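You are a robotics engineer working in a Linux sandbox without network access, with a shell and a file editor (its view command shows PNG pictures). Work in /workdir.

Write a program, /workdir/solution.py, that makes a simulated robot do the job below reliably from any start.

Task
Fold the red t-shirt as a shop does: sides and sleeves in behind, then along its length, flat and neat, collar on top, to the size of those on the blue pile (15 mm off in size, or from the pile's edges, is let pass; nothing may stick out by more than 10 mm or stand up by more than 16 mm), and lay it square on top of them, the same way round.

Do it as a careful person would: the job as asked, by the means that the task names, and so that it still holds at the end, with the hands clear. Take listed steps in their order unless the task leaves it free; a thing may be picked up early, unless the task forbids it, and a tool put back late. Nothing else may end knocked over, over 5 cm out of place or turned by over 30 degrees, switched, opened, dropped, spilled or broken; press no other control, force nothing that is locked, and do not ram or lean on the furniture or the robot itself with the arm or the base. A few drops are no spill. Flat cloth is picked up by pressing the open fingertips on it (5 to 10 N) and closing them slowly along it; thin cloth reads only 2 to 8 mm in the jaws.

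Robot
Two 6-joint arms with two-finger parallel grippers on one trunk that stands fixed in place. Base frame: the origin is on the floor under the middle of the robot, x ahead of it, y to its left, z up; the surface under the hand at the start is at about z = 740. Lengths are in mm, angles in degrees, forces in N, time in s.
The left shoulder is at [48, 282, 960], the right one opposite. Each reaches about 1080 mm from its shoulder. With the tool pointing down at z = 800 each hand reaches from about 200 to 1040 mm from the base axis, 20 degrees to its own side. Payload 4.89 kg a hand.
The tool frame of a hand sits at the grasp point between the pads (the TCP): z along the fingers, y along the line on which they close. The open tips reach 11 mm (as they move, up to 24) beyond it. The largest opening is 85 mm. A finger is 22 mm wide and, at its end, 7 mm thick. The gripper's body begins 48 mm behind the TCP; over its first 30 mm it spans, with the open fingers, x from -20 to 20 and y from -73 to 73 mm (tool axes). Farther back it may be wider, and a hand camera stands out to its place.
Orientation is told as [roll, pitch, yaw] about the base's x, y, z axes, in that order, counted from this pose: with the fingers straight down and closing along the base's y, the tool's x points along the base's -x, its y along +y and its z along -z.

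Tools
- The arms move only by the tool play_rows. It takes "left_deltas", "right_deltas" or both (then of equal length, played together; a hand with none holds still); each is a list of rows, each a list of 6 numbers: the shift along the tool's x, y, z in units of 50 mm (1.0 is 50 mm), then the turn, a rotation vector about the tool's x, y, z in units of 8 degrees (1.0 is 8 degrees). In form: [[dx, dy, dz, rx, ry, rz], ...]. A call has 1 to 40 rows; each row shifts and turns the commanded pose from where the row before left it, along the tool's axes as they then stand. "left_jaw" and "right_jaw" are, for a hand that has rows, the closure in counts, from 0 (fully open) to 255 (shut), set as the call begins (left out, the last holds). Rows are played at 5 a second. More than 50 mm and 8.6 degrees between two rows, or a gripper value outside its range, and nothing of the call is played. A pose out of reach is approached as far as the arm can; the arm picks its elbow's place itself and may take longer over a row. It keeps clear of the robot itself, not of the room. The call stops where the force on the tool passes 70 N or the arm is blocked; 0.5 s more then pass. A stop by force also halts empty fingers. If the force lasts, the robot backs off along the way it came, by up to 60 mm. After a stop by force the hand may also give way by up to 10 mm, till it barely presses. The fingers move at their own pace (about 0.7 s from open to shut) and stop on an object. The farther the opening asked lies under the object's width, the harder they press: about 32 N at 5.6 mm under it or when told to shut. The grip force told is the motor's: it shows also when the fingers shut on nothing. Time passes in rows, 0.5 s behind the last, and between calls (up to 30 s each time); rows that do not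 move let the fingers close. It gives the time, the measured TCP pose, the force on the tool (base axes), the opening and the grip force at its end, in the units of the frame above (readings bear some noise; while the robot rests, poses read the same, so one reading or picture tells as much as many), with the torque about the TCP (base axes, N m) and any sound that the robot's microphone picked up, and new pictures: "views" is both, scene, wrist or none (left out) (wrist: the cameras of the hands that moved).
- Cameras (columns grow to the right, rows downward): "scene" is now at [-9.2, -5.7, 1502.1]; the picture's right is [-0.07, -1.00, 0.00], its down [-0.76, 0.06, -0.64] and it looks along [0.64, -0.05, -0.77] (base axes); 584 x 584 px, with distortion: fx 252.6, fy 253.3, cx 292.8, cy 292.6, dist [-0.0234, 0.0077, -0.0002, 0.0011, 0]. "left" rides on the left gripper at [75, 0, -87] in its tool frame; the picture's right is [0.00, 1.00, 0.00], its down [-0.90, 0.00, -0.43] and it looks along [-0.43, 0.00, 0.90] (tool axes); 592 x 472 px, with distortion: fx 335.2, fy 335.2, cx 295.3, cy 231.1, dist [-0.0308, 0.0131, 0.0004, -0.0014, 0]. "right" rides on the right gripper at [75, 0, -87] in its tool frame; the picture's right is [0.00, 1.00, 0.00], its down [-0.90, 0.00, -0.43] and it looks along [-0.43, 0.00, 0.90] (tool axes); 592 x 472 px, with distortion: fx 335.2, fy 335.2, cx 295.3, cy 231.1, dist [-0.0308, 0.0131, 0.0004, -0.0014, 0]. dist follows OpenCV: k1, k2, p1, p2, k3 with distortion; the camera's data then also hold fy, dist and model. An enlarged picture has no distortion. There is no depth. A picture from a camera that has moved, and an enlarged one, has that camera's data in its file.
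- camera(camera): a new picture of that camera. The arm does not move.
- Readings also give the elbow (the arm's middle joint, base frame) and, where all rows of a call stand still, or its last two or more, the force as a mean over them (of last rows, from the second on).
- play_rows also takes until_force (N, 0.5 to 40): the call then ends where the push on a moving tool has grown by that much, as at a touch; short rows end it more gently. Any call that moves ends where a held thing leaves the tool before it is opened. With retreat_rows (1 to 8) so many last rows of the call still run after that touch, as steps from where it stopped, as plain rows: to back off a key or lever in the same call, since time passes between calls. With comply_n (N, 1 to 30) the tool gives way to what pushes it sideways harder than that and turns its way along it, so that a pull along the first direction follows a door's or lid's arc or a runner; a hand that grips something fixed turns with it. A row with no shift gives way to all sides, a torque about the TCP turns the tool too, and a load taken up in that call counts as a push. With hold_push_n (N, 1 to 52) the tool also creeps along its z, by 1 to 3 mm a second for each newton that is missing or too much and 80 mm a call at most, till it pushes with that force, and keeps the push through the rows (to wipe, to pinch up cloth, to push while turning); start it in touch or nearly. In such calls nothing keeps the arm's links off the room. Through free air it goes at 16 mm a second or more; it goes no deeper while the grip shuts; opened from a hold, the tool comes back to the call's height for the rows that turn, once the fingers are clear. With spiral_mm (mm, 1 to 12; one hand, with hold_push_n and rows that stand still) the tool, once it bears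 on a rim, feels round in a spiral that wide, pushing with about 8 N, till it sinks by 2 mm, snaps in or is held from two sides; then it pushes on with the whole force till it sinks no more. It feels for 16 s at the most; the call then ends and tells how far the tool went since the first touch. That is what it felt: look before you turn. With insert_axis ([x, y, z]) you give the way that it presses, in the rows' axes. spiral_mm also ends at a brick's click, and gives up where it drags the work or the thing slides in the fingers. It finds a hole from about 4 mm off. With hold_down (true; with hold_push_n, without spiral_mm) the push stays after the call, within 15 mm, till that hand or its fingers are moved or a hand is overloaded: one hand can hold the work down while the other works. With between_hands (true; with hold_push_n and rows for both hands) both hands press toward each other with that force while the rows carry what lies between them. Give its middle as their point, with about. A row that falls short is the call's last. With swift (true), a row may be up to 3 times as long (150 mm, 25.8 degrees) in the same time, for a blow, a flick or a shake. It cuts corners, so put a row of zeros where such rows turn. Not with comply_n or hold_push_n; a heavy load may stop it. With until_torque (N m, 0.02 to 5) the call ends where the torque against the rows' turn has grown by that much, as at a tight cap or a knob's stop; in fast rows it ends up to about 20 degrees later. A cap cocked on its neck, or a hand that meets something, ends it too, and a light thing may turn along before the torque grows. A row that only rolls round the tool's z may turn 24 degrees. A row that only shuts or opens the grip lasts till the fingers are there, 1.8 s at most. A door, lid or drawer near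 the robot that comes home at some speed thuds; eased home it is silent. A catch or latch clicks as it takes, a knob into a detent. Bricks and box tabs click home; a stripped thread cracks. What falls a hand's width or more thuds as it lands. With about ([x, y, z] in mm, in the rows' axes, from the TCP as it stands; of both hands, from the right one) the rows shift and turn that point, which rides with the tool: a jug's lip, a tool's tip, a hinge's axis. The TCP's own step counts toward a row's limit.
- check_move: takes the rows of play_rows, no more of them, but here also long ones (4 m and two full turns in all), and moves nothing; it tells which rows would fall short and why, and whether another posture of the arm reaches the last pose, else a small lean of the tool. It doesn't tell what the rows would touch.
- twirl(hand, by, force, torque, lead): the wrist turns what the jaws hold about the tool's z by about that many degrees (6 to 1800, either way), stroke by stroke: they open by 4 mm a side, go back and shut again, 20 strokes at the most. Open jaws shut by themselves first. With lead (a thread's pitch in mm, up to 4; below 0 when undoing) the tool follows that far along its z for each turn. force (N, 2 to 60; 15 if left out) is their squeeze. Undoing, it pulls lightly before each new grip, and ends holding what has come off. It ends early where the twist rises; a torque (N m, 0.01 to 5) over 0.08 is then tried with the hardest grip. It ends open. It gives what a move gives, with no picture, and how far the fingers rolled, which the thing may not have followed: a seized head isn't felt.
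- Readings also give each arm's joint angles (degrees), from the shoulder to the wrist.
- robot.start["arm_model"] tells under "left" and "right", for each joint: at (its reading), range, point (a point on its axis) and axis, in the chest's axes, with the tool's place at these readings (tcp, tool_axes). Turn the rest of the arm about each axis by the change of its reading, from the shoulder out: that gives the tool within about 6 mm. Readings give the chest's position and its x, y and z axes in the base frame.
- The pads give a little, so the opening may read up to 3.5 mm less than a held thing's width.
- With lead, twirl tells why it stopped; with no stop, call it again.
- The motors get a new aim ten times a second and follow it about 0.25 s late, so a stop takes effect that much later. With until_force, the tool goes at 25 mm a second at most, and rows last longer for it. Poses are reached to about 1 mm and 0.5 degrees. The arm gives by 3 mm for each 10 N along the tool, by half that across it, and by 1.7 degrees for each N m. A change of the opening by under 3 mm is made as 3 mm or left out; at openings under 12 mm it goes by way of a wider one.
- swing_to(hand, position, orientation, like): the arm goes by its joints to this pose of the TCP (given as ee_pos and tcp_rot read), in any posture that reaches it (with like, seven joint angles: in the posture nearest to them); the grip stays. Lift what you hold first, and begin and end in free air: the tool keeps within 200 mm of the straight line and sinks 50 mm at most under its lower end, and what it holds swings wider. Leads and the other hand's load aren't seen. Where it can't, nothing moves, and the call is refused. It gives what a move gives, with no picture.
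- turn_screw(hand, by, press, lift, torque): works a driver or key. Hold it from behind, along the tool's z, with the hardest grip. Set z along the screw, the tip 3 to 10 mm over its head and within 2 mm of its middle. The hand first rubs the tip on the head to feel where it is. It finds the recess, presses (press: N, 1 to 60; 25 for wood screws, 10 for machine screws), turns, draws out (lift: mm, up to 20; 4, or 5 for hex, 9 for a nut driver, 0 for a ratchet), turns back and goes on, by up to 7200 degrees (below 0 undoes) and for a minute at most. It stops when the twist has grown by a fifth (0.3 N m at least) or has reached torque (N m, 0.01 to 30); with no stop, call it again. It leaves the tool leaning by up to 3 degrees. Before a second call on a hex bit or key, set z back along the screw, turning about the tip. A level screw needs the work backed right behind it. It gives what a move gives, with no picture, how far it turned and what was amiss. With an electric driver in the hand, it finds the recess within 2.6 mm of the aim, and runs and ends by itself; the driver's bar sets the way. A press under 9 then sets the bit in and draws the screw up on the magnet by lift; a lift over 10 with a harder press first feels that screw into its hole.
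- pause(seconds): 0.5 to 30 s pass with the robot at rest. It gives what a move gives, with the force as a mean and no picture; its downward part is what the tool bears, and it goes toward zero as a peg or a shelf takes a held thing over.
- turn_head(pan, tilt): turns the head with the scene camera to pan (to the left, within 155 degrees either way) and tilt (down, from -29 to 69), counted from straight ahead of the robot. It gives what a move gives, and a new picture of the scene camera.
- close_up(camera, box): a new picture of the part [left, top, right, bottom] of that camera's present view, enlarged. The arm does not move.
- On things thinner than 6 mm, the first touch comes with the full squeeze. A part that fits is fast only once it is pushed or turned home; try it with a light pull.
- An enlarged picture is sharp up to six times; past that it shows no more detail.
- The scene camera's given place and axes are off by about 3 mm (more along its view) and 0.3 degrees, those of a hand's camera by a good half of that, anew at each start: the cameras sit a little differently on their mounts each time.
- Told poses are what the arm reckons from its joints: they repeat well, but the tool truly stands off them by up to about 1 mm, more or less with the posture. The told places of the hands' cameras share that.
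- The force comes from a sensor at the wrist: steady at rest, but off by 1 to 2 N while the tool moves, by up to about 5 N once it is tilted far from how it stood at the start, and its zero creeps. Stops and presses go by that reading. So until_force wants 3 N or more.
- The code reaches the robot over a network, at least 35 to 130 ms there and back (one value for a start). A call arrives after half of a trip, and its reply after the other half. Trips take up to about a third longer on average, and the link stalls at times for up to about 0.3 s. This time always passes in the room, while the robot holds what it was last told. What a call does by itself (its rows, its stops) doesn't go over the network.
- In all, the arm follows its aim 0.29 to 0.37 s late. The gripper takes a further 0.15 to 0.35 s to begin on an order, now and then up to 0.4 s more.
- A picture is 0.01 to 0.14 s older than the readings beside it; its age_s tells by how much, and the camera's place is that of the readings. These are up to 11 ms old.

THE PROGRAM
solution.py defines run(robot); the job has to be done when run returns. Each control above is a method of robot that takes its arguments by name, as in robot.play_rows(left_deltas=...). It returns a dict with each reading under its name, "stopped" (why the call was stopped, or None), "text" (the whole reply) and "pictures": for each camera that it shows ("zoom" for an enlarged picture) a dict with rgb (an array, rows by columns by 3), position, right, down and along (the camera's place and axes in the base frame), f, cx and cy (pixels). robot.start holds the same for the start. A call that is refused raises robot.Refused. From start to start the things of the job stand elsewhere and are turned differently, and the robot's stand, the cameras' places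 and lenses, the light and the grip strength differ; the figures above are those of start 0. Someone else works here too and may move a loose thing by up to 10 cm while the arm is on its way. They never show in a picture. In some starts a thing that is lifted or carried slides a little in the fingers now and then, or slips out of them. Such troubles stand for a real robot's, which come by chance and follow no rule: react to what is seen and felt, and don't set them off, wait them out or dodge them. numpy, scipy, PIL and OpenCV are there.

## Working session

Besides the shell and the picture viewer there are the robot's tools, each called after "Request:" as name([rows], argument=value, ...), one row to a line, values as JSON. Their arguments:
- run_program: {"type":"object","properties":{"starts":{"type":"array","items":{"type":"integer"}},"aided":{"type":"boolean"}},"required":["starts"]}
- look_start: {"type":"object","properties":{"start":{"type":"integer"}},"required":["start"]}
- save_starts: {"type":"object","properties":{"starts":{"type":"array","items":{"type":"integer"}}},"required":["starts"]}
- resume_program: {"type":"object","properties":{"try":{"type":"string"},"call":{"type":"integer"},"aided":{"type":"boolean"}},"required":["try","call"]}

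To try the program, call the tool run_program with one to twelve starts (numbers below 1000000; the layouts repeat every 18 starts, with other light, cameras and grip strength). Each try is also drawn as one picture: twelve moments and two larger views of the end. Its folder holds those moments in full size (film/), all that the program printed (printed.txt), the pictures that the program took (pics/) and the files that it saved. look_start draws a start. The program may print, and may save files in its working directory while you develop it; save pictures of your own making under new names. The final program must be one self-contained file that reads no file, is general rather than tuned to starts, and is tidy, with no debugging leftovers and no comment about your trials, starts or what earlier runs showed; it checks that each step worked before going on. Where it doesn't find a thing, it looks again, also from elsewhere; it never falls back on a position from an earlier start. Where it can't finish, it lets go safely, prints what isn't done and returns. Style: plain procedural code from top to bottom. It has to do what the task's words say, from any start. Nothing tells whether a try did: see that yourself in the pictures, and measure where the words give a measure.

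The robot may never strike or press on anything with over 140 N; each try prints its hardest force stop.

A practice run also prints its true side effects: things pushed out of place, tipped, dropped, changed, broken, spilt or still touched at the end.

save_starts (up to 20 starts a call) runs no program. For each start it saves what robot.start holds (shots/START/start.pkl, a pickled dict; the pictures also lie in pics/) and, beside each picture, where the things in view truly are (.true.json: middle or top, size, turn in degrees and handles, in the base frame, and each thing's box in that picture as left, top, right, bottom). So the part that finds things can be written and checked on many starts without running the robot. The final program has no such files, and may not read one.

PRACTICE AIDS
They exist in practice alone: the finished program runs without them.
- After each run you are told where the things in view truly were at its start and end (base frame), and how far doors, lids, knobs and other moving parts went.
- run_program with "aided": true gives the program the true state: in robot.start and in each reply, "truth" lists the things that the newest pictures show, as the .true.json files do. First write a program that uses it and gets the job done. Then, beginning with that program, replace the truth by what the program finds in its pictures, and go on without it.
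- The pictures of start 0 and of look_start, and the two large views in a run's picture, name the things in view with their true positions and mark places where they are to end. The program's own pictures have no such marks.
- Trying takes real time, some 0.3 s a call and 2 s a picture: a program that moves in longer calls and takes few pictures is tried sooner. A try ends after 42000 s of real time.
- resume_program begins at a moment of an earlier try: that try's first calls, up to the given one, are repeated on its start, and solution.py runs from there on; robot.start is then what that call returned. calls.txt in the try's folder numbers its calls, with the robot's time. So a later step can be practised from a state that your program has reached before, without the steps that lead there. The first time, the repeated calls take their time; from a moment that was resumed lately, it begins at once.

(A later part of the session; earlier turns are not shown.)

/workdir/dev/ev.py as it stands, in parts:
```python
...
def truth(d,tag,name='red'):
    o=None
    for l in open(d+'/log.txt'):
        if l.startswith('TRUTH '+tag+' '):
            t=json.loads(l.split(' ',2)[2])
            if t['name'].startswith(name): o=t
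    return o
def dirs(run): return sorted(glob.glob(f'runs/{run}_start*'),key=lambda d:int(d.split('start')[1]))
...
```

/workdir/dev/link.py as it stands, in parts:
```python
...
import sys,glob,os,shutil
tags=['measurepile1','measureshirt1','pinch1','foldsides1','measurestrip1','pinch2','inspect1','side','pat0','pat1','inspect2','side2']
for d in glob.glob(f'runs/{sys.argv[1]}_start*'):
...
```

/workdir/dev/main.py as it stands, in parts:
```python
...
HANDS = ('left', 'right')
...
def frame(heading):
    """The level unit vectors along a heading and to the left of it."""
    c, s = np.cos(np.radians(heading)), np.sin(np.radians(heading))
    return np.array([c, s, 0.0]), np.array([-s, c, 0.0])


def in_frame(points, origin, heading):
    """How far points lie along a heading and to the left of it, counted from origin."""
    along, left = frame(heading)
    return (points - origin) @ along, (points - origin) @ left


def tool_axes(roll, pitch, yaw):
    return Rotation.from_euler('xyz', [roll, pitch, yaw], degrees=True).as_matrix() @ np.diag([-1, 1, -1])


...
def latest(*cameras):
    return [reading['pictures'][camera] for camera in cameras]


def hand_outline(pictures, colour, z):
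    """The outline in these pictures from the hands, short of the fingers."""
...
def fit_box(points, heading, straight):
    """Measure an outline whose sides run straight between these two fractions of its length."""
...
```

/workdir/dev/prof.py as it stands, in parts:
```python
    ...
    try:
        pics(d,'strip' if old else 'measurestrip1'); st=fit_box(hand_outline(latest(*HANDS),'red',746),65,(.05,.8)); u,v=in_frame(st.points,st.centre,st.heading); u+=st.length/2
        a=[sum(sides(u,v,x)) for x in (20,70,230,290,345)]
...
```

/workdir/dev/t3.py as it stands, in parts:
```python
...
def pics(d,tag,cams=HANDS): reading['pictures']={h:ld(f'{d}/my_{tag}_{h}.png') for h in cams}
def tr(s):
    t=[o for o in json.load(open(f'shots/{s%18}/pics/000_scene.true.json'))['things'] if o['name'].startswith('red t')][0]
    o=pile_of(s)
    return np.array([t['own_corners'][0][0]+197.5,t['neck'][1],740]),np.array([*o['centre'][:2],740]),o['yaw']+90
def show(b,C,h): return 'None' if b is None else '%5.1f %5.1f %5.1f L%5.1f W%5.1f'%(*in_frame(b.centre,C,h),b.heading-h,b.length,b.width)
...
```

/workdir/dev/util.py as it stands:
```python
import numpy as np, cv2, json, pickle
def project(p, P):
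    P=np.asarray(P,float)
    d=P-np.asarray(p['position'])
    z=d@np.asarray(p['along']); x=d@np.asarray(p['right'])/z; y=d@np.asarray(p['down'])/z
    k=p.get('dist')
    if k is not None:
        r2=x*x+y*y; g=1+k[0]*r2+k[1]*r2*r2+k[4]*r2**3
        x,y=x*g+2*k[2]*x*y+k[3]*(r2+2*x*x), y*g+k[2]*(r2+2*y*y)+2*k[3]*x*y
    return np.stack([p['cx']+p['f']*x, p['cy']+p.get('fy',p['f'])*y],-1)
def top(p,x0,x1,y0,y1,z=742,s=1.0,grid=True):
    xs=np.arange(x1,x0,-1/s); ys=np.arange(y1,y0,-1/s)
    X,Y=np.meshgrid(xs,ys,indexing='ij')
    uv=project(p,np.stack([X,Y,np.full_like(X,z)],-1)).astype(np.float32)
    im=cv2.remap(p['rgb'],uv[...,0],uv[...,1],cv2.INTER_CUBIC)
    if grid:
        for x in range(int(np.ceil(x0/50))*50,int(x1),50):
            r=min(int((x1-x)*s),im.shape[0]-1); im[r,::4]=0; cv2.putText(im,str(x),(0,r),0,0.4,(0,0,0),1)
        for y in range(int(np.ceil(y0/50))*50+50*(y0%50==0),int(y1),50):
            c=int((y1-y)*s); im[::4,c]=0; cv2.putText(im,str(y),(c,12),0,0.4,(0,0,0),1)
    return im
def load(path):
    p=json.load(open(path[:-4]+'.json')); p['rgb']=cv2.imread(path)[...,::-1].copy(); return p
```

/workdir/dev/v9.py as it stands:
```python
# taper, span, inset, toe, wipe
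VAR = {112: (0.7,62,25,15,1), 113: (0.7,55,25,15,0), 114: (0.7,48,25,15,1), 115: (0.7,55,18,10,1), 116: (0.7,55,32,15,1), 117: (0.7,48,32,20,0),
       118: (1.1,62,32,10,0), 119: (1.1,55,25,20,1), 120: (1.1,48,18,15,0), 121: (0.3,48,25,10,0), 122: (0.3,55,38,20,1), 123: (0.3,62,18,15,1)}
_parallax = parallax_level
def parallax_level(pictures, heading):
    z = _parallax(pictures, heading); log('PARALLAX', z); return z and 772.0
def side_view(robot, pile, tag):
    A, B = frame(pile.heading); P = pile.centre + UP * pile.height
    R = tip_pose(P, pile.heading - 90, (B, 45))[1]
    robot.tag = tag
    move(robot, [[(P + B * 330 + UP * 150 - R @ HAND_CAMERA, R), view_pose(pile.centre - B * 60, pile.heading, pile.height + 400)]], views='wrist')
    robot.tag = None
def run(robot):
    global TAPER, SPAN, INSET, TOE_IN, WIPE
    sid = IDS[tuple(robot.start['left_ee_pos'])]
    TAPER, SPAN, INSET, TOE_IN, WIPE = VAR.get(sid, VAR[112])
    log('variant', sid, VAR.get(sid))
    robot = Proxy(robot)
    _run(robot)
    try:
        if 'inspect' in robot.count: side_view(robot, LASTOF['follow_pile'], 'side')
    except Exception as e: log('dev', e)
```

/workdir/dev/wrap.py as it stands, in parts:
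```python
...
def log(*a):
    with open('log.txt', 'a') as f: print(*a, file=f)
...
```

Request:
run_program(starts=[124,125,126,127,128,129,130,131,132,133,134,135], aided=true)

```text
start 124: the program ran to its end; ended at 67 s after 30 calls; force stops 0; side effects: none; picture: runs/010_start124/film.png
truly, at the start (base frame, mm): red t-shirt middle [615.0, -15.0, 742.0], its own corners (two of the hem, then the upper outer ends) [[410.0, 136.0, 742.0], [410.0, -166.0, 743.0], [716.0, -245.0, 743.0], [716.0, 215.0, 743.0]], the middle of its top edge [795.0, -15.0, 742.0], 100% lying open; folded blue t-shirt middle [500.0, -292.0, 770.0], turned -93.0 degrees; folded blue t-shirt middle [505.0, -287.0, 750.0], turned -96.0 degrees; yellow knob middle [582.0, -485.0, 755.0], turned -90.0 degrees; green knob middle [644.0, -485.0, 755.0], turned -90.0 degrees; pink knob middle [520.0, -485.0, 755.0], turned -90.0 degrees; pink napkin middle [517.0, 420.0, 746.0], its own corners [[403.0, 511.0, 744.0], [416.0, 267.0, 753.0], [519.0, 494.0, 745.0], [652.0, 526.0, 744.0]], 66% lying open; thumb nut middle [715.0, -485.0, 749.0], turned -90.0 degrees; thumb nut middle [777.0, -485.0, 749.0], turned -90.0 degrees; heart ring middle [525.0, -595.0, 758.0], turned -78.0 degrees
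truly, at the end (base frame, mm): red t-shirt middle [492.0, -294.0, 793.0], its own corners (two of the hem, then the upper outer ends) [[574.0, -257.0, 792.0], [564.0, -321.0, 793.0], [535.0, -301.0, 788.0], [539.0, -318.0, 806.0]], the middle of its top edge [592.0, -304.0, 782.0], 31% lying open; folded blue t-shirt middle [500.0, -292.0, 770.0], turned -93.0 degrees; folded blue t-shirt middle [505.0, -287.0, 750.0], turned -96.0 degrees; yellow knob middle [582.0, -485.0, 755.0], turned -90.0 degrees; pink knob middle [520.0, -485.0, 755.0], turned -90.0 degrees; green knob middle [644.0, -485.0, 755.0], turned -90.0 degrees; thumb nut middle [715.0, -485.0, 749.0], turned -90.0 degrees; heart ring middle [525.0, -595.0, 758.0], turned -78.0 degrees; thumb nut middle [777.0, -485.0, 749.0], turned -90.0 degrees; triangle ring middle [529.0, -681.0, 758.0], turned -99.0 degrees
Done: the shirt lies folded, 203 x 189 mm on a pile of 200 x 181 mm, its edges within 6 mm.

start 125: the program ran to its end; ended at 70 s after 30 calls; force stops 0; side effects: none; picture: runs/010_start125/film.png
truly, at the start (base frame, mm): red t-shirt middle [715.0, 35.0, 742.0], its own corners (two of the hem, then the upper outer ends) [[510.0, 186.0, 742.0], [510.0, -115.0, 743.0], [816.0, -195.0, 743.0], [816.0, 266.0, 743.0]], the middle of its top edge [895.0, 35.0, 742.0], 100% lying open; folded blue t-shirt middle [613.0, -231.0, 770.0], turned -86.0 degrees; folded blue t-shirt middle [619.0, -224.0, 750.0], turned -89.0 degrees; yellow knob middle [682.0, -435.0, 755.0], turned -90.0 degrees; pink knob middle [620.0, -435.0, 755.0], turned -90.0 degrees; green knob middle [744.0, -435.0, 755.0], turned -90.0 degrees; thumb nut middle [815.0, -435.0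, 749.0], turned -90.0 degrees; heart ring middle [625.0, -545.0, 758.0], turned -78.0 degrees; thumb nut middle [877.0, -435.0, 749.0], turned -90.0 degrees; pink napkin middle [617.0, 470.0, 746.0], its own corners [[503.0, 561.0, 744.0], [516.0, 318.0, 753.0], [619.0, 544.0, 745.0], [752.0, 576.0, 744.0]], 66% lying open; triangle ring middle [629.0, -630.0, 758.0], turned -99.0 degrees; onigiri press base middle [750.0, -630.0, 797.0], turned -90.0 degrees; napkin tray middle [900.0, 480.0, 749.0], turned -90.0 degrees
truly, at the end (base frame, mm): red t-shirt middle [607.0, -232.0, 794.0], its own corners (two of the hem, then the upper outer ends) [[686.0, -204.0, 790.0], [687.0, -238.0, 790.0], [656.0, -206.0, 796.0], [656.0, -253.0, 802.0]], the middle of its top edge [707.0, -235.0, 782.0], 29% lying open; folded blue t-shirt middle [613.0, -231.0, 770.0], turned -86.0 degrees; folded blue t-shirt middle [619.0, -224.0, 750.0], turned -89.0 degrees; yellow knob middle [682.0, -435.0, 755.0], turned -90.0 degrees; pink knob middle [620.0, -435.0, 755.0], turned -90.0 degrees; green knob middle [744.0, -435.0, 755.0], turned -90.0 degrees; thumb nut middle [815.0, -435.0, 749.0], turned -90.0 degrees; heart ring middle [625.0, -545.0, 758.0], turned -78.0 degrees; thumb nut middle [877.0, -435.0, 749.0], turned -90.0 degrees
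Done: the shirt lies folded, 197 x 180 mm on a pile of 197 x 177 mm, its edges within 4 mm.

start 126: the program ran to its end; ended at 72 s after 30 calls; force stops 0; side effects: none; picture: runs/010_start126/film.png
truly, at the start (base frame, mm): red t-shirt middle [615.0, -65.0, 742.0], its own corners (two of the hem, then the upper outer ends) [[410.0, 86.0, 742.0], [410.0, -216.0, 743.0], [716.0, -295.0, 743.0], [716.0, 165.0, 743.0]], the middle of its top edge [795.0, -65.0, 742.0], 100% lying open; folded blue t-shirt middle [503.0, -330.0, 770.0], turned -92.0 degrees; folded blue t-shirt middle [509.0, -324.0, 750.0], turned -95.0 degrees; pink napkin middle [517.0, 370.0, 746.0], its own corners [[403.0, 461.0, 744.0], [416.0, 217.0, 753.0], [519.0, 444.0, 745.0], [652.0, 476.0, 744.0]], 66% lying open; napkin tray middle [800.0, 380.0, 749.0], turned -90.0 degrees; yellow knob middle [582.0, -535.0, 755.0], turned -90.0 degrees; pink knob middle [520.0, -535.0, 755.0], turned -90.0 degrees; green knob middle [644.0, -535.0, 755.0], turned -90.0 degrees; thumb nut middle [715.0, -535.0, 749.0], turned -90.0 degrees; blue cup lid middle [770.0, 540.0, 755.0], turned -90.0 degrees
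truly, at the end (base frame, mm): red t-shirt middle [493.0, -331.0, 794.0], its own corners (two of the hem, then the upper outer ends) [[571.0, -303.0, 800.0], [568.0, -348.0, 792.0], [544.0, -320.0, 791.0], [533.0, -362.0, 802.0]], the middle of its top edge [593.0, -334.0, 783.0], 29% lying open; folded blue t-shirt middle [503.0, -330.0, 770.0], turned -92.0 degrees; folded blue t-shirt middle [509.0, -324.0, 750.0], turned -95.0 degrees; yellow knob middle [582.0, -535.0, 755.0], turned -90.0 degrees; pink knob middle [520.0, -535.0, 755.0], turned -90.0 degrees; green knob middle [644.0, -535.0, 755.0], turned -90.0 degrees; thumb nut middle [715.0, -535.0, 749.0], turned -90.0 degrees; heart ring middle [525.0, -645.0, 758.0], turned -78.0 degrees; thumb nut middle [777.0, -535.0, 749.0], turned -90.0 degrees
Done: the shirt lies folded, 201 x 183 mm on a pile of 199 x 180 mm, its edges within 2 mm.

start 127: the program ran to its end; ended at 71 s after 30 calls; force stops 0; side effects: none; picture: runs/010_start127/film.png
truly, at the start (base frame, mm): red t-shirt middle [715.0, 35.0, 742.0], its own corners (two of the hem, then the upper outer ends) [[510.0, 186.0, 742.0], [510.0, -116.0, 743.0], [816.0, -195.0, 743.0], [816.0, 265.0, 743.0]], the middle of its top edge [895.0, 35.0, 742.0], 100% lying open; pink napkin middle [617.0, 470.0, 746.0], its own corners [[503.0, 561.0, 744.0], [516.0, 317.0, 753.0], [619.0, 544.0, 745.0], [752.0, 576.0, 744.0]], 66% lying open; folded blue t-shirt middle [599.0, -223.0, 770.0], turned -84.0 degrees; folded blue t-shirt middle [604.0, -216.0, 750.0], turned -87.0 degrees; napkin tray middle [900.0, 480.0, 749.0], turned -90.0 degrees; pink knob middle [620.0, -435.0, 755.0], turned -90.0 degrees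; yellow knob middle [682.0, -435.0, 755.0], turned -90.0 degrees; green knob middle [744.0, -435.0, 755.0], turned -90.0 degrees
truly, at the end (base frame, mm): red t-shirt middle [590.0, -221.0, 795.0], its own corners (two of the hem, then the upper outer ends) [[675.0, -173.0, 790.0], [656.0, -210.0, 791.0], [632.0, -212.0, 796.0], [639.0, -245.0, 806.0]], the middle of its top edge [691.0, -218.0, 782.0], 29% lying open; folded blue t-shirt middle [599.0, -223.0, 770.0], turned -84.0 degrees; folded blue t-shirt middle [604.0, -216.0, 750.0], turned -87.0 degrees; yellow knob middle [682.0, -435.0, 755.0], turned -90.0 degrees; pink knob middle [620.0, -435.0, 755.0], turned -90.0 degrees; green knob middle [744.0, -435.0, 755.0], turned -90.0 degrees; thumb nut middle [815.0, -435.0, 749.0], turned -90.0 degrees; heart ring middle [625.0, -545.0, 758.0], turned -78.0 degrees; thumb nut middle [877.0, -435.0, 749.0], turned -90.0 degrees
Done: the shirt lies folded, 200 x 174 mm on a pile of 200 x 180 mm, its edges within 9 mm.

start 128: the program ran to its end; ended at 92 s after 43 calls; force stops 0; side effects: none; picture: runs/010_start128/film.png
truly, at the start (base frame, mm): red t-shirt middle [715.0, -15.0, 742.0], its own corners (two of the hem, then the upper outer ends) [[510.0, 136.0, 742.0], [510.0, -166.0, 743.0], [816.0, -245.0, 743.0], [816.0, 215.0, 743.0]], the middle of its top edge [895.0, -15.0, 742.0], 100% lying open; folded blue t-shirt middle [588.0, -289.0, 770.0], turned -88.0 degrees; folded blue t-shirt middle [594.0, -283.0, 750.0], turned -91.0 degrees; pink napkin middle [617.0, 420.0, 746.0], its own corners [[503.0, 511.0, 744.0], [516.0, 267.0, 753.0], [619.0, 494.0, 745.0], [752.0, 526.0, 744.0]], 66% lying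 open
truly, at the end (base frame, mm): red t-shirt middle [580.0, -289.0, 792.0], its own corners (two of the hem, then the upper outer ends) [[664.0, -241.0, 789.0], [651.0, -312.0, 797.0], [624.0, -269.0, 790.0], [625.0, -302.0, 803.0]], the middle of its top edge [678.0, -282.0, 784.0], 29% lying open; folded blue t-shirt middle [587.0, -290.0, 770.0], turned -88.0 degrees; folded blue t-shirt middle [593.0, -283.0, 750.0], turned -91.0 degrees; yellow knob middle [682.0, -485.0, 755.0], turned -90.0 degrees; pink knob middle [620.0, -485.0, 755.0], turned -90.0 degrees; green knob middle [744.0, -485.0, 755.0], turned -90.0 degrees; thumb nut middle [815.0, -485.0, 749.0], turned -90.0 degrees; heart ring middle [625.0, -595.0, 758.0], turned -78.0 degrees; thumb nut middle [877.0, -485.0, 749.0], turned -90.0 degrees
Done: the shirt lies folded, 200 x 187 mm on a pile of 200 x 181 mm, its edges within 5 mm.

start 129: the program ran to its end; ended at 93 s after 43 calls; force stops 0; side effects: none; picture: runs/010_start129/film.png
truly, at the start (base frame, mm): red t-shirt middle [615.0, -65.0, 742.0], its own corners (two of the hem, then the upper outer ends) [[410.0, 86.0, 742.0], [410.0, -215.0, 743.0], [716.0, -295.0, 743.0], [716.0, 166.0, 743.0]], the middle of its top edge [795.0, -65.0, 742.0], 100% lying open; folded blue t-shirt middle [497.0, -349.0, 770.0], turned -86.0 degrees; folded blue t-shirt middle [503.0, -342.0, 750.0], turned -88.0 degrees; pink napkin middle [517.0, 370.0, 746.0], its own corners [[403.0, 461.0, 744.0], [416.0, 218.0, 753.0], [519.0, 444.0, 745.0], [652.0, 476.0, 744.0]], 66% lying open; green knob middle [644.0, -535.0, 755.0], turned -90.0 degrees; yellow knob middle [582.0, -535.0, 755.0], turned -90.0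 degrees; thumb nut middle [715.0, -535.0, 749.0], turned -90.0 degrees; pink knob middle [520.0, -535.0, 755.0], turned -90.0 degrees; thumb nut middle [777.0, -535.0, 749.0], turned -90.0 degrees; napkin tray middle [800.0, 380.0, 749.0], turned -90.0 degrees; heart ring middle [525.0, -645.0, 758.0], turned -78.0 degrees
truly, at the end (base frame, mm): red t-shirt middle [490.0, -352.0, 794.0], its own corners (two of the hem, then the upper outer ends) [[562.0, -326.0, 790.0], [569.0, -362.0, 788.0], [537.0, -354.0, 792.0], [525.0, -370.0, 800.0]], the middle of its top edge [592.0, -355.0, 782.0], 28% lying open; folded blue t-shirt middle [497.0, -349.0, 770.0], turned -86.0 degrees; folded blue t-shirt middle [502.0, -343.0, 750.0], turned -88.0 degrees; yellow knob middle [582.0, -535.0, 755.0], turned -90.0 degrees; pink knob middle [520.0, -535.0, 755.0], turned -90.0 degrees; green knob middle [644.0, -535.0, 755.0], turned -90.0 degrees; thumb nut middle [715.0, -535.0, 749.0], turned -90.0 degrees; heart ring middle [525.0, -645.0, 758.0], turned -78.0 degrees; thumb nut middle [777.0, -535.0, 749.0], turned -90.0 degrees; triangle ring middle [529.0, -730.0, 758.0], turned -99.0 degrees
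Done: the shirt lies folded, 202 x 169 mm on a pile of 198 x 179 mm, its edges within 6 mm.

start 130: the program ran to its end; ended at 86 s after 43 calls; force stops 0; side effects: none; picture: runs/010_start130/film.png
truly, at the start (base frame, mm): red t-shirt middle [665.0, 35.0, 742.0], its own corners (two of the hem, then the upper outer ends) [[460.0, 186.0, 742.0], [460.0, -115.0, 743.0], [766.0, -195.0, 743.0], [766.0, 266.0, 743.0]], the middle of its top edge [845.0, 35.0, 742.0], 100% lying open; green knob middle [694.0, -435.0, 755.0], turned -90.0 degrees; yellow knob middle [632.0, -435.0, 755.0], turned -90.0 degrees; folded blue t-shirt middle [536.0, -236.0, 770.0], turned -89.0 degrees; thumb nut middle [765.0, -435.0, 749.0], turned -90.0 degrees; pink knob middle [570.0, -435.0, 755.0], turned -90.0 degrees; folded blue t-shirt middle [541.0, -229.0, 750.0], turned -91.0 degrees; thumb nut middle [827.0, -435.0, 749.0], turned -90.0 degrees; heart ring middle [575.0, -545.0, 758.0], turned -78.0 degrees; pink napkin middle [567.0, 470.0, 746.0], its own corners [[453.0, 561.0, 744.0], [466.0, 318.0, 753.0], [569.0, 544.0, 745.0], [702.0, 576.0, 744.0]], 66% lying open; onigiri press base middle [700.0, -630.0, 797.0], turned -90.0 degrees; triangle ring middle [579.0, -630.0, 758.0], turned -99.0 degrees; mould plate middle [815.0, -630.0, 748.0], turned -88.0 degrees
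truly, at the end (base frame, mm): red t-shirt middle [530.0, -240.0, 794.0], its own corners (two of the hem, then the upper outer ends) [[592.0, -211.0, 796.0], [608.0, -267.0, 790.0], [591.0, -226.0, 793.0], [572.0, -272.0, 795.0]], the middle of its top edge [631.0, -240.0, 782.0], 30% lying open; folded blue t-shirt middle [536.0, -236.0, 770.0], turned -89.0 degrees; folded blue t-shirt middle [541.0, -229.0, 750.0], turned -91.0 degrees; pink knob middle [570.0, -435.0, 755.0], turned -90.0 degrees; yellow knob middle [632.0, -435.0, 755.0], turned -90.0 degrees; green knob middle [694.0, -435.0, 755.0], turned -90.0 degrees; thumb nut middle [765.0, -435.0, 749.0], turned -90.0 degrees; heart ring middle [575.0, -545.0, 758.0], turned -78.0 degrees; thumb nut middle [827.0, -435.0, 749.0], turned -90.0 degrees
Done: the shirt lies folded, 200 x 177 mm on a pile of 198 x 179 mm, its edges within 4 mm.

start 131: the program ran to its end; ended at 94 s after 43 calls; force stops 0; side effects: none; picture: runs/010_start131/film.png
truly, at the start (base frame, mm): red t-shirt middle [665.0, -15.0, 742.0], its own corners (two of the hem, then the upper outer ends) [[460.0, 136.0, 742.0], [460.0, -165.0, 743.0], [766.0, -245.0, 743.0], [766.0, 216.0, 743.0]], the middle of its top edge [845.0, -15.0, 742.0], 100% lying open; folded blue t-shirt middle [531.0, -291.0, 770.0], turned -90.0 degrees; folded blue t-shirt middle [537.0, -285.0, 750.0], turned -93.0 degrees; yellow knob middle [632.0, -485.0, 755.0], turned -90.0 degrees; green knob middle [694.0, -485.0, 755.0], turned -90.0 degrees; pink knob middle [570.0, -485.0, 755.0], turned -90.0 degrees; pink napkin middle [567.0, 420.0, 746.0], its own corners [[453.0, 511.0, 744.0], [466.0, 268.0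, 753.0], [569.0, 494.0, 745.0], [702.0, 526.0, 744.0]], 66% lying open; thumb nut middle [765.0, -485.0, 749.0], turned -90.0 degrees; thumb nut middle [827.0, -485.0, 749.0], turned -90.0 degrees; heart ring middle [575.0, -595.0, 758.0], turned -78.0 degrees; napkin tray middle [850.0, 430.0, 749.0], turned -90.0 degrees
truly, at the end (base frame, mm): red t-shirt middle [521.0, -294.0, 794.0], its own corners (two of the hem, then the upper outer ends) [[593.0, -267.0, 798.0], [586.0, -322.0, 787.0], [576.0, -294.0, 791.0], [564.0, -312.0, 801.0]], the middle of its top edge [623.0, -299.0, 782.0], 30% lying open; folded blue t-shirt middle [531.0, -291.0, 770.0], turned -90.0 degrees; folded blue t-shirt middle [537.0, -285.0, 750.0], turned -93.0 degrees; pink knob middle [570.0, -485.0, 755.0], turned -90.0 degrees; yellow knob middle [632.0, -485.0, 755.0], turned -90.0 degrees; green knob middle [694.0, -485.0, 755.0], turned -90.0 degrees; thumb nut middle [765.0, -485.0, 749.0], turned -90.0 degrees; heart ring middle [575.0, -595.0, 758.0], turned -78.0 degrees; thumb nut middle [827.0, -485.0, 749.0], turned -90.0 degrees
Done: the shirt lies folded, 208 x 181 mm on a pile of 201 x 182 mm, its edges within 4 mm.

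start 132: the program ran to its end; ended at 100 s after 51 calls; force stops 0; side effects: none; picture: runs/010_start132/film.png
truly, at the start (base frame, mm): red t-shirt middle [665.0, -65.0, 742.0], its own corners (two of the hem, then the upper outer ends) [[460.0, 86.0, 742.0], [460.0, -215.0, 743.0], [766.0, -295.0, 743.0], [766.0, 166.0, 743.0]], the middle of its top edge [845.0, -65.0, 742.0], 100% lying open; folded blue t-shirt middle [555.0, -337.0, 770.0], turned -86.0 degrees; folded blue t-shirt middle [560.0, -331.0, 750.0], turned -88.0 degrees; yellow knob middle [632.0, -535.0, 755.0], turned -90.0 degrees; green knob middle [694.0, -535.0, 755.0], turned -90.0 degrees; pink knob middle [570.0, -535.0, 755.0], turned -90.0 degrees; thumb nut middle [765.0, -535.0, 749.0], turned -90.0 degrees; thumb nut middle [827.0, -535.0, 749.0], turned -90.0 degrees; pink napkin middle [567.0, 370.0, 746.0], its own corners [[453.0, 461.0, 744.0], [466.0, 218.0, 753.0], [569.0, 444.0, 745.0], [702.0, 476.0, 744.0]], 66% lying open; heart ring middle [575.0, -645.0, 758.0], turned -78.0 degrees
truly, at the end (base frame, mm): red t-shirt middle [550.0, -341.0, 793.0], its own corners (two of the hem, then the upper outer ends) [[621.0, -309.0, 789.0], [631.0, -360.0, 786.0], [605.0, -308.0, 798.0], [594.0, -373.0, 801.0]], the middle of its top edge [651.0, -336.0, 782.0], 29% lying open; folded blue t-shirt middle [555.0, -337.0, 770.0], turned -86.0 degrees; folded blue t-shirt middle [560.0, -331.0, 750.0], turned -88.0 degrees; yellow knob middle [632.0, -535.0, 755.0], turned -90.0 degrees; pink knob middle [570.0, -535.0, 755.0], turned -90.0 degrees; green knob middle [694.0, -535.0, 755.0], turned -90.0 degrees; thumb nut middle [765.0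, -535.0, 749.0], turned -90.0 degrees; heart ring middle [575.0, -645.0, 758.0], turned -78.0 degrees; thumb nut middle [827.0, -535.0, 749.0], turned -90.0 degrees
Done: the shirt lies folded, 200 x 184 mm on a pile of 199 x 179 mm, its edges within 7 mm.

start 133: the program ran to its end; ended at 99 s after 51 calls; force stops 0; side effects: none; picture: runs/010_start133/film.png
truly, at the start (base frame, mm): red t-shirt middle [715.0, 35.0, 742.0], its own corners (two of the hem, then the upper outer ends) [[510.0, 186.0, 742.0], [510.0, -116.0, 743.0], [816.0, -195.0, 743.0], [816.0, 265.0, 743.0]], the middle of its top edge [895.0, 35.0, 742.0], 100% lying open; folded blue t-shirt middle [605.0, -235.0, 770.0], turned -85.0 degrees; folded blue t-shirt middle [611.0, -229.0, 750.0], turned -88.0 degrees; pink napkin middle [617.0, 470.0, 746.0], its own corners [[503.0, 561.0, 744.0], [516.0, 317.0, 753.0], [619.0, 544.0, 745.0], [752.0, 576.0, 744.0]], 66% lying open; pink knob middle [620.0, -435.0, 755.0], turned -90.0 degrees; yellow knob middle [682.0, -435.0, 755.0], turned -90.0 degrees
truly, at the end (base frame, mm): red t-shirt middle [599.0, -235.0, 794.0], its own corners (two of the hem, then the upper outer ends) [[668.0, -201.0, 784.0], [669.0, -246.0, 794.0], [638.0, -232.0, 786.0], [642.0, -271.0, 798.0]], the middle of its top edge [703.0, -227.0, 782.0], 29% lying open; folded blue t-shirt middle [605.0, -235.0, 770.0], turned -85.0 degrees; folded blue t-shirt middle [610.0, -229.0, 750.0], turned -88.0 degrees; yellow knob middle [682.0, -435.0, 755.0], turned -90.0 degrees; pink knob middle [620.0, -435.0, 755.0], turned -90.0 degrees; green knob middle [744.0, -435.0, 755.0], turned -90.0 degrees; thumb nut middle [815.0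, -435.0, 749.0], turned -90.0 degrees; heart ring middle [625.0, -545.0, 758.0], turned -78.0 degrees; thumb nut middle [877.0, -435.0, 749.0], turned -90.0 degrees
Done: the shirt lies folded, 202 x 171 mm on a pile of 198 x 179 mm, its edges within 7 mm.

start 134: the program ran to its end; ended at 42 s after 21 calls; force stops 0; side effects: none; picture: runs/010_start134/film.png
truly, at the start (base frame, mm): red t-shirt middle [715.0, -15.0, 742.0], its own corners (two of the hem, then the upper outer ends) [[510.0, 136.0, 742.0], [510.0, -166.0, 743.0], [816.0, -245.0, 743.0], [816.0, 215.0, 743.0]], the middle of its top edge [895.0, -15.0, 742.0], 100% lying open; folded blue t-shirt middle [599.0, -283.0, 770.0], turned -86.0 degrees; folded blue t-shirt middle [604.0, -277.0, 750.0], turned -89.0 degrees; pink napkin middle [617.0, 420.0, 746.0], its own corners [[503.0, 511.0, 744.0], [516.0, 267.0, 753.0], [619.0, 494.0, 745.0], [752.0, 526.0, 744.0]], 66% lying open; pink knob middle [620.0, -485.0, 755.0], turned -90.0 degrees; yellow knob middle [682.0, -485.0, 755.0], turned -90.0 degrees; green knob middle [744.0, -485.0, 755.0], turned -90.0 degrees; napkin tray middle [900.0, 430.0, 749.0], turned -90.0 degrees; thumb nut middle [815.0, -485.0, 749.0], turned -90.0 degrees
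truly, at the end (base frame, mm): red t-shirt middle [664.0, 62.0, 747.0], its own corners (two of the hem, then the upper outer ends) [[549.0, -110.0, 742.0], [589.0, -120.0, 741.0], [656.0, 175.0, 741.0], [736.0, 129.0, 745.0]], the middle of its top edge [740.0, 222.0, 742.0], 54% lying open; pink napkin middle [617.0, 420.0, 746.0], its own corners [[503.0, 511.0, 744.0], [516.0, 267.0, 753.0], [619.0, 494.0, 745.0], [752.0, 526.0, 744.0]], 66% lying open; napkin tray middle [900.0, 430.0, 749.0], turned -90.0 degrees; folded blue t-shirt middle [599.0, -283.0, 770.0], turned -86.0 degrees; folded blue t-shirt middle [604.0, -277.0, 750.0], turned -89.0 degrees; blue cup lid middle [870.0, 590.0, 755.0], turned -90.0 degrees
Not done: the shirt does not lie folded square on the pile, as a move was stopped (stopped in row 1 (left hand): the held thing left the tool; the commanded pose is now the measured one)

start 135: the program ran to its end; ended at 103 s after 51 calls; force stops 0; side effects: none; picture: runs/010_start135/film.png
truly, at the start (base frame, mm): red t-shirt middle [615.0, -65.0, 742.0], its own corners (two of the hem, then the upper outer ends) [[410.0, 86.0, 742.0], [410.0, -216.0, 743.0], [716.0, -295.0, 743.0], [716.0, 165.0, 743.0]], the middle of its top edge [795.0, -65.0, 742.0], 100% lying open; folded blue t-shirt middle [498.0, -340.0, 770.0], turned -98.0 degrees; folded blue t-shirt middle [504.0, -335.0, 750.0], turned -100.0 degrees; pink napkin middle [517.0, 370.0, 746.0], its own corners [[403.0, 461.0, 744.0], [416.0, 217.0, 753.0], [519.0, 444.0, 745.0], [652.0, 476.0, 744.0]], 66% lying open; yellow knob middle [582.0, -535.0, 755.0], turned -90.0 degrees; pink knob middle [520.0, -535.0, 755.0], turned -90.0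 degrees; green knob middle [644.0, -535.0, 755.0], turned -90.0 degrees; thumb nut middle [715.0, -535.0, 749.0], turned -90.0 degrees; napkin tray middle [800.0, 380.0, 749.0], turned -90.0 degrees; thumb nut middle [777.0, -535.0, 749.0], turned -90.0 degrees; heart ring middle [525.0, -645.0, 758.0], turned -78.0 degrees
truly, at the end (base frame, mm): red t-shirt middle [492.0, -340.0, 793.0], its own corners (two of the hem, then the upper outer ends) [[569.0, -326.0, 791.0], [560.0, -368.0, 792.0], [548.0, -333.0, 794.0], [531.0, -373.0, 798.0]], the middle of its top edge [596.0, -349.0, 781.0], 31% lying open; folded blue t-shirt middle [498.0, -340.0, 770.0], turned -98.0 degrees; folded blue t-shirt middle [504.0, -335.0, 750.0], turned -100.0 degrees; pink knob middle [520.0, -535.0, 755.0], turned -90.0 degrees; yellow knob middle [582.0, -535.0, 755.0], turned -90.0 degrees; green knob middle [644.0, -535.0, 755.0], turned -90.0 degrees; thumb nut middle [715.0, -535.0, 749.0], turned -90.0 degrees; heart ring middle [525.0, -645.0, 758.0], turned -78.0 degrees; thumb nut middle [777.0, -535.0, 749.0], turned -90.0 degrees; triangle ring middle [529.0, -731.0, 758.0], turned -99.0 degrees
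Done: the shirt lies folded, 206 x 186 mm on a pile of 199 x 180 mm, its edges within 8 mm.
```

```bash
cd /workdir
python3 dev/prof.py 010; grep -h HEIGHT runs/010_start*/log.txt | tr '\n' ' '; echo; for d in runs/010_start*; do echo -n "$(grep variant $d/log.txt) | "; grep "RESULT measure_strip" $d/log.txt | grep -o "W[0-9.]*" | tr '\n' ' '; grep "TRUTH measurestrip.*red" $d/log.txt | grep -o 'top_z": [0-9]*' | tr '\n' ' '; grep "^pinch  " $d/log.txt | grep -o " o[0-9]\.[0-9]" | tail -2| tr '\n' ' '; echo; done; grep "^crease" runs/010_start134/log.txt | cut -c1-260;  grep "^crease" runs/010_start133/log.txt | cut -c1-260 | head -4; python3 dev/ev.py 010 inspect1_right 799
```

```text
124 (A,None,62,28,16)          strip 177 176 179 177 178 | packet 172 172 181 188 | box -102 101  -98  91 W189 | hem 186>183 top 20>35
125 (A,None,55,32,20)          strip 171 170 167 168 169 | packet 164 168 175 178 | box  -96 101  -92  87 W180 | hem 179>168 top 21>31
126 (D,None,62,32,20)          strip 173 171 172 173 174 | packet 168 168 177 180 | box -102  98  -92  91 W183 | hem 184>173 top 23>32
127 (A,None,62,32,18)          strip 173 172 169 169 170 | packet 165 164 171 171 | box  -99 101  -81  93 W173 | hem 180>171 top 21>36
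128 (A,((55,135),0),62,28,16)  strip 176 176 180 180 180 | packet 172 175 183 186 | box  -98 102  -92  95 W187 | hem 184>187 top 21>32
129 (D,((55,135),0),62,28,16)  strip 167 167 169 166 164 | packet 166 163 168 167 | box -101 101  -88  82 W169 | hem 178>169 top 24>37
130 (A,((55,135),-4),55,32,20) strip 172 171 167 168 169 | packet 164 166 174 174 | box  -98 103  -89  88 W177 | hem 180>180 top 21>33
131 (D,((55,135),-4),62,32,20) strip 177 176 175 175 175 | packet 175 174 176 177 | box -107 101  -89  92 W181 | hem 185>179 top 24>36
132 (A,((50,70,130,150),0),62,28,16) strip 167 168 168 166 164 | packet 166 167 178 181 | box  -94 105  -99  84 W184 | hem 177>177 top 22>31
133 (D,((50,70,130,150),0),62,28,16) strip 163 161 163 163 165 | packet 162 164 168 169 | box  -98 103  -86  84 W170 | hem 176>174 top 23>32
134 (A,((50,70,130,150),-4),55,32,20) incomplete
135 (D,((50,70,130,150),-4),62,32,20) strip 171 173 175 171 173 | packet 172 174 178 179 | box -101 106  -92  94 W186 | hem 182>172 top 24>30
HEIGHT 39 HEIGHT 33 HEIGHT 34 HEIGHT 36 HEIGHT 40 HEIGHT 35 HEIGHT 34 HEIGHT 41 HEIGHT 35 HEIGHT 35 HEIGHT 35 HEIGHT 38 
variant 124 (A,None,62,28,16) | W177.0 top_z": 760  o7.9  o7.2 
variant 125 (A,None,55,32,20) | W169.5 top_z": 761  o7.6  o7.2 
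variant 126 (D,None,62,32,20) | W171.9 top_z": 763  o7.7  o7.7 
variant 127 (A,None,62,32,18) | W171.1 top_z": 761  o7.1  o6.8 
variant 128 (A,((55,135),0),62,28,16) | W178.1 W179.0 top_z": 761 top_z": 761  o6.8  o6.4 
variant 129 (D,((55,135),0),62,28,16) | W167.0 W168.5 top_z": 764 top_z": 764  o7.2  o7.2 
variant 130 (A,((55,135),-4),55,32,20) | W168.8 W170.1 top_z": 761 top_z": 760  o6.7  o6.4 
variant 131 (D,((55,135),-4),62,32,20) | W176.2 W177.7 top_z": 764 top_z": 764  o7.2  o7.2 
variant 132 (A,((50,70,130,150),0),62,28,16) | W167.7 W170.1 top_z": 762 top_z": 761  o7.2  o7.2 
variant 133 (D,((50,70,130,150),0),62,28,16) | W162.4 W165.4 top_z": 763 top_z": 763  o7.7  o7.7 
variant 134 (A,((50,70,130,150),-4),55,32,20) | W165.5 top_z": 761  o3.2  o4.0 
variant 135 (D,((50,70,130,150),-4),62,32,20) | W173.2 W174.5 top_z": 764 top_z": 762  o6.8  o7.6 
crease         t=35.8 real=850 stop=None l [653.9, 221.2, 824.4] [-0.1, 0.1, -24.9] F[0.1, -0.4, 0.0] o33.2 | r [583.4, 67.1, 823.5] [-0.2, 0.0, -24.7] F[0.2, -0.1, 0.1] o33.6
crease         t=38.0 real=907 stop=None l [654.7, 220.3, 766.7] [-0.1, -0.5, -24.9] F[-2.5, -0.6, 15.0] o30.8 | r [583.2, 67.5, 767.9] [0.2, -0.3, -25.1] F[-1.5, -1.3, 16.8] o32.4
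crease         t=39.0 real=950 stop=stopped in row 1 (left hand): the held thing left the tool; the commanded pose is now the measured one l [653.8, 222.1, 788.0] [0.3, 0.6, -25.0] F[-0.4, -0.7, -0.1] o32.8 | r [582.3, 66.3, 785.8] [0.0, 0.1, -24.6] F[0.6, -0.
crease         t=40.6 real=955 stop=None l [663.2, 260.5, 824.0] [0.0, 0.2, -25.0] F[0.4, 0.1, 0.6] o33.1 | r [592.7, 104.8, 823.3] [-0.4, -0.1, -24.7] F[0.5, -0.3, -0.4] o33.6
crease         t=42.2 real=980 stop=None l [664.5, 259.5, 767.1] [0.0, 0.1, -25.1] F[-0.4, 0.2, 6.3] o33.6 | r [592.4, 105.9, 767.0] [0.1, 0.0, -25.2] F[0.3, -0.2, 5.5] o33.6
crease         t=43.1 real=1008 stop=None l [663.3, 259.5, 790.7] [0.0, 0.2, -25.1] F[-0.2, -0.3, 0.2] o33.1 | r [592.1, 105.6, 791.0] [0.1, 0.0, -25.2] F[-0.3, 0.3, -0.9] o33.6
crease         t=44.5 real=1031 stop=None l [656.1, 241.3, 767.3] [0.2, -0.4, -24.6] F[-0.6, 0.2, 8.0] o33.6 | r [584.1, 87.2, 766.9] [0.2, -0.1, -24.7] F[0.0, -0.5, 5.6] o33.6
```

View /workdir/dev/t.png

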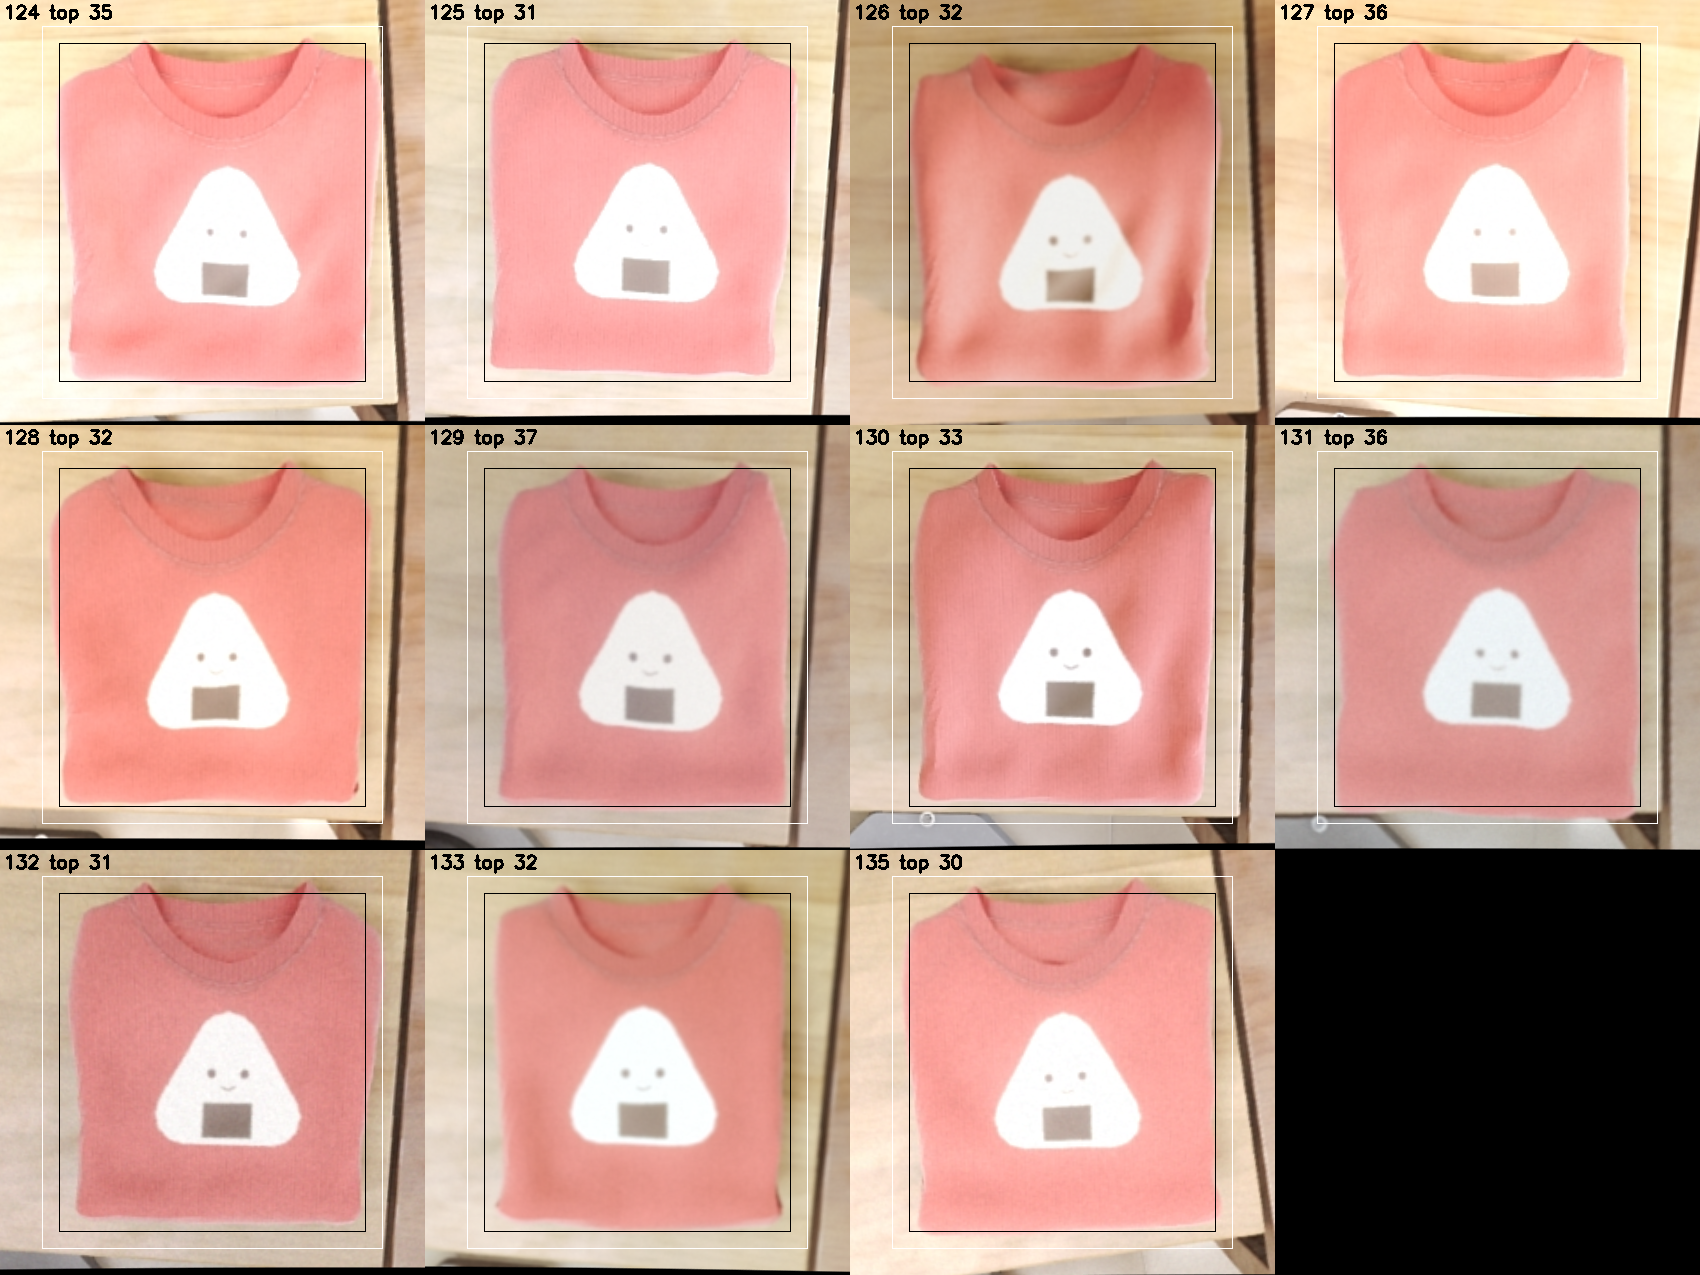

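```bash
cd /workdir; cat > dev/t16.py <<'E'
from t3 import *
import re
def pose(d,tag,k=-1):
    L=[l for l in open(d+'/log.txt') if l.split()[0]==tag and ' t=' in l][k]
    return [[np.array(eval(x)) for x in re.findall(r'\[[^\]]*\]',part)] for part in L[L.index(' l ['):].split('|')]
for run in sys.argv[1:]:
  for d in dirs(run):
    s=int(d.split('start')[1]); C,P,psi=tr(s); T=open(d+'/log.txt').read()
    var=re.search(r'variant \d+ (.*)',T)[1][:3]; target=float(re.search(r'fold_sides.*W([\d.]+)',T)[1])
    B=frame(65)[1]
    pin=pose(d,'pinch',2); fl=pose(d,'foldsides1'); end=pose(d,'foldsides',-3)
    tipv=lambda p:(p[0]+24*tool_axes(*p[1])[:,2])@B
    t1,t2=truth(d,'foldsides1'),truth(d,'measurestrip1')
    pics(d,'foldsides1',['right']); pts=hand_outline(latest('right'),'red',743); u,v=in_frame(pts,fl[1][0],65); e=np.percentile(v[(u>-5)&(v>70)],85)+fl[1][0]@B
    pics(d,'measurestrip1'); st=fit_box(hand_outline(latest(*HANDS),'red',746),65,(.05,.8)); u,v=in_frame(st.points,np.zeros(3),65); k=(u>u.min()+15)&(u<u.min()+90)
    hi,lo=np.median(v[k&(v>v[k].max()-8)]),np.median(v[k&(v<v[k].min()+8)])
    oc=lambda t,i:np.array(t['own_corners'][i])@B
    h=tipv(fl[1])
    print(s,var,'tgt %.0f W %.0f dW %4.1f | pinch v %.1f o%s | edge true %.0f seen %.0f later %.0f | end %.0f left edge-end %.1f right edge %.0f | flaps L %.0f R %.0f'%(
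      target,hi-lo,hi-lo-target,pin[1][0][1]-C[1],re.findall(r'o(\d\.\d)\n',T)[0],oc(t1,1)-h,e-h,oc(t2,1)-h,tipv(end[1])-h,hi-tipv(end[1]),lo-h,hi-oc(t2,0),oc(t2,1)-lo))
E
python3 dev/t16.py 009 010
```

```text
112 (0. tgt 169 W 169 dW -0.2 | pinch v 88.8 o5.6 | edge true 173 seen 178 later 193 | end 278 left edge-end 13.3 right edge 123 | flaps L 49 R 71
113 (0. tgt 173 W 172 dW -1.3 | pinch v 91.8 o4.4 | edge true 171 seen 181 later 188 | end 287 left edge-end 9.8 right edge 126 | flaps L 47 R 62
114 (0. tgt 172 W 171 dW -1.4 | pinch v 92.9 o3.6 | edge true 172 seen 179 later 189 | end 285 left edge-end 9.7 right edge 124 | flaps L 46 R 66
115 (0. tgt 175 W 175 dW  0.0 | pinch v 93.1 o3.9 | edge true 172 seen 185 later 197 | end 291 left edge-end 10.9 right edge 127 | flaps L 46 R 70
116 (0. tgt 171 W 168 dW -2.3 | pinch v 92.5 o3.5 | edge true 175 seen 178 later 192 | end 281 left edge-end 10.5 right edge 123 | flaps L 49 R 69
117 (0. tgt 174 W 173 dW -0.5 | pinch v 92.0 o3.6 | edge true 169 seen 180 later 192 | end 287 left edge-end 9.3 right edge 123 | flaps L 45 R 69
118 (1. tgt 173 W 172 dW -0.9 | pinch v 93.7 o4.3 | edge true 173 seen 185 later 201 | end 293 left edge-end 9.1 right edge 130 | flaps L 47 R 71
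119 (1. tgt 173 W 175 dW  1.7 | pinch v 93.9 o3.2 | edge true 173 seen 187 later 202 | end 294 left edge-end 11.2 right edge 131 | flaps L 47 R 71
120 (1. tgt 173 W 173 dW  0.7 | pinch v 93.0 o3.3 | edge true 168 seen 180 later 194 | end 287 left edge-end 10.8 right edge 124 | flaps L 44 R 70
121 (0. tgt 174 W 176 dW  2.2 | pinch v 91.1 o5.2 | edge true 173 seen 185 later 181 | end 288 left edge-end 9.9 right edge 122 | flaps L 47 R 59
122 (0. tgt 173 W 174 dW  1.3 | pinch v 90.7 o3.1 | edge true 173 seen 183 later 182 | end 285 left edge-end 12.3 right edge 123 | flaps L 50 R 59
123 (0. tgt 172 W 170 dW -2.2 | pinch v 89.8 o3.6 | edge true 169 seen 177 later 179 | end 279 left edge-end 8.5 right edge 118 | flaps L 46 R 61
124 (A, tgt 173 W 177 dW  4.0 | pinch v 90.4 o3.6 | edge true 175 seen 183 later 177 | end 284 left edge-end 12.4 right edge 120 | flaps L 49 R 58
125 (A, tgt 169 W 170 dW  0.9 | pinch v 90.9 o4.0 | edge true 169 seen 174 later 180 | end 273 left edge-end 11.6 right edge 115 | flaps L 48 R 65
126 (D, tgt 172 W 172 dW -0.2 | pinch v 90.3 o6.4 | edge true 172 seen 179 later 175 | end 278 left edge-end 12.5 right edge 119 | flaps L 49 R 56
127 (A, tgt 172 W 173 dW  0.5 | pinch v 92.8 o5.9 | edge true 174 seen 185 later 191 | end 286 left edge-end 12.0 right edge 125 | flaps L 48 R 66
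128 (A, tgt 171 W 176 dW  4.8 | pinch v 90.6 o4.8 | edge true 177 seen 188 later 181 | end 287 left edge-end 11.5 right edge 122 | flaps L 50 R 59
129 (D, tgt 169 W 167 dW -2.4 | pinch v 87.3 o6.0 | edge true 165 seen 175 later 178 | end 271 left edge-end 12.4 right edge 116 | flaps L 51 R 62
130 (A, tgt 169 W 172 dW  3.0 | pinch v 90.5 o3.1 | edge true 171 seen 177 later 180 | end 275 left edge-end 11.6 right edge 115 | flaps L 49 R 65
131 (D, tgt 172 W 177 dW  4.3 | pinch v 90.8 o3.5 | edge true 170 seen 183 later 175 | end 281 left edge-end 13.1 right edge 118 | flaps L 50 R 57
132 (A, tgt 169 W 168 dW -1.8 | pinch v 88.6 o3.9 | edge true 166 seen 174 later 180 | end 271 left edge-end 12.3 right edge 116 | flaps L 50 R 64
133 (D, tgt 169 W 162 dW -6.6 | pinch v 86.1 o6.7 | edge true 153 seen 162 later 164 | end 257 left edge-end 9.0 right edge 104 | flaps L 51 R 60
134 (A, tgt 169 W 161 dW -8.3 | pinch v 88.4 o4.0 | edge true 168 seen 174 later 193 | end 271 left edge-end 10.4 right edge 120 | flaps L 49 R 73
135 (D, tgt 170 W 172 dW  1.8 | pinch v 88.6 o6.0 | edge true 168 seen 178 later 174 | end 275 left edge-end 14.2 right edge 117 | flaps L 52 R 57
```

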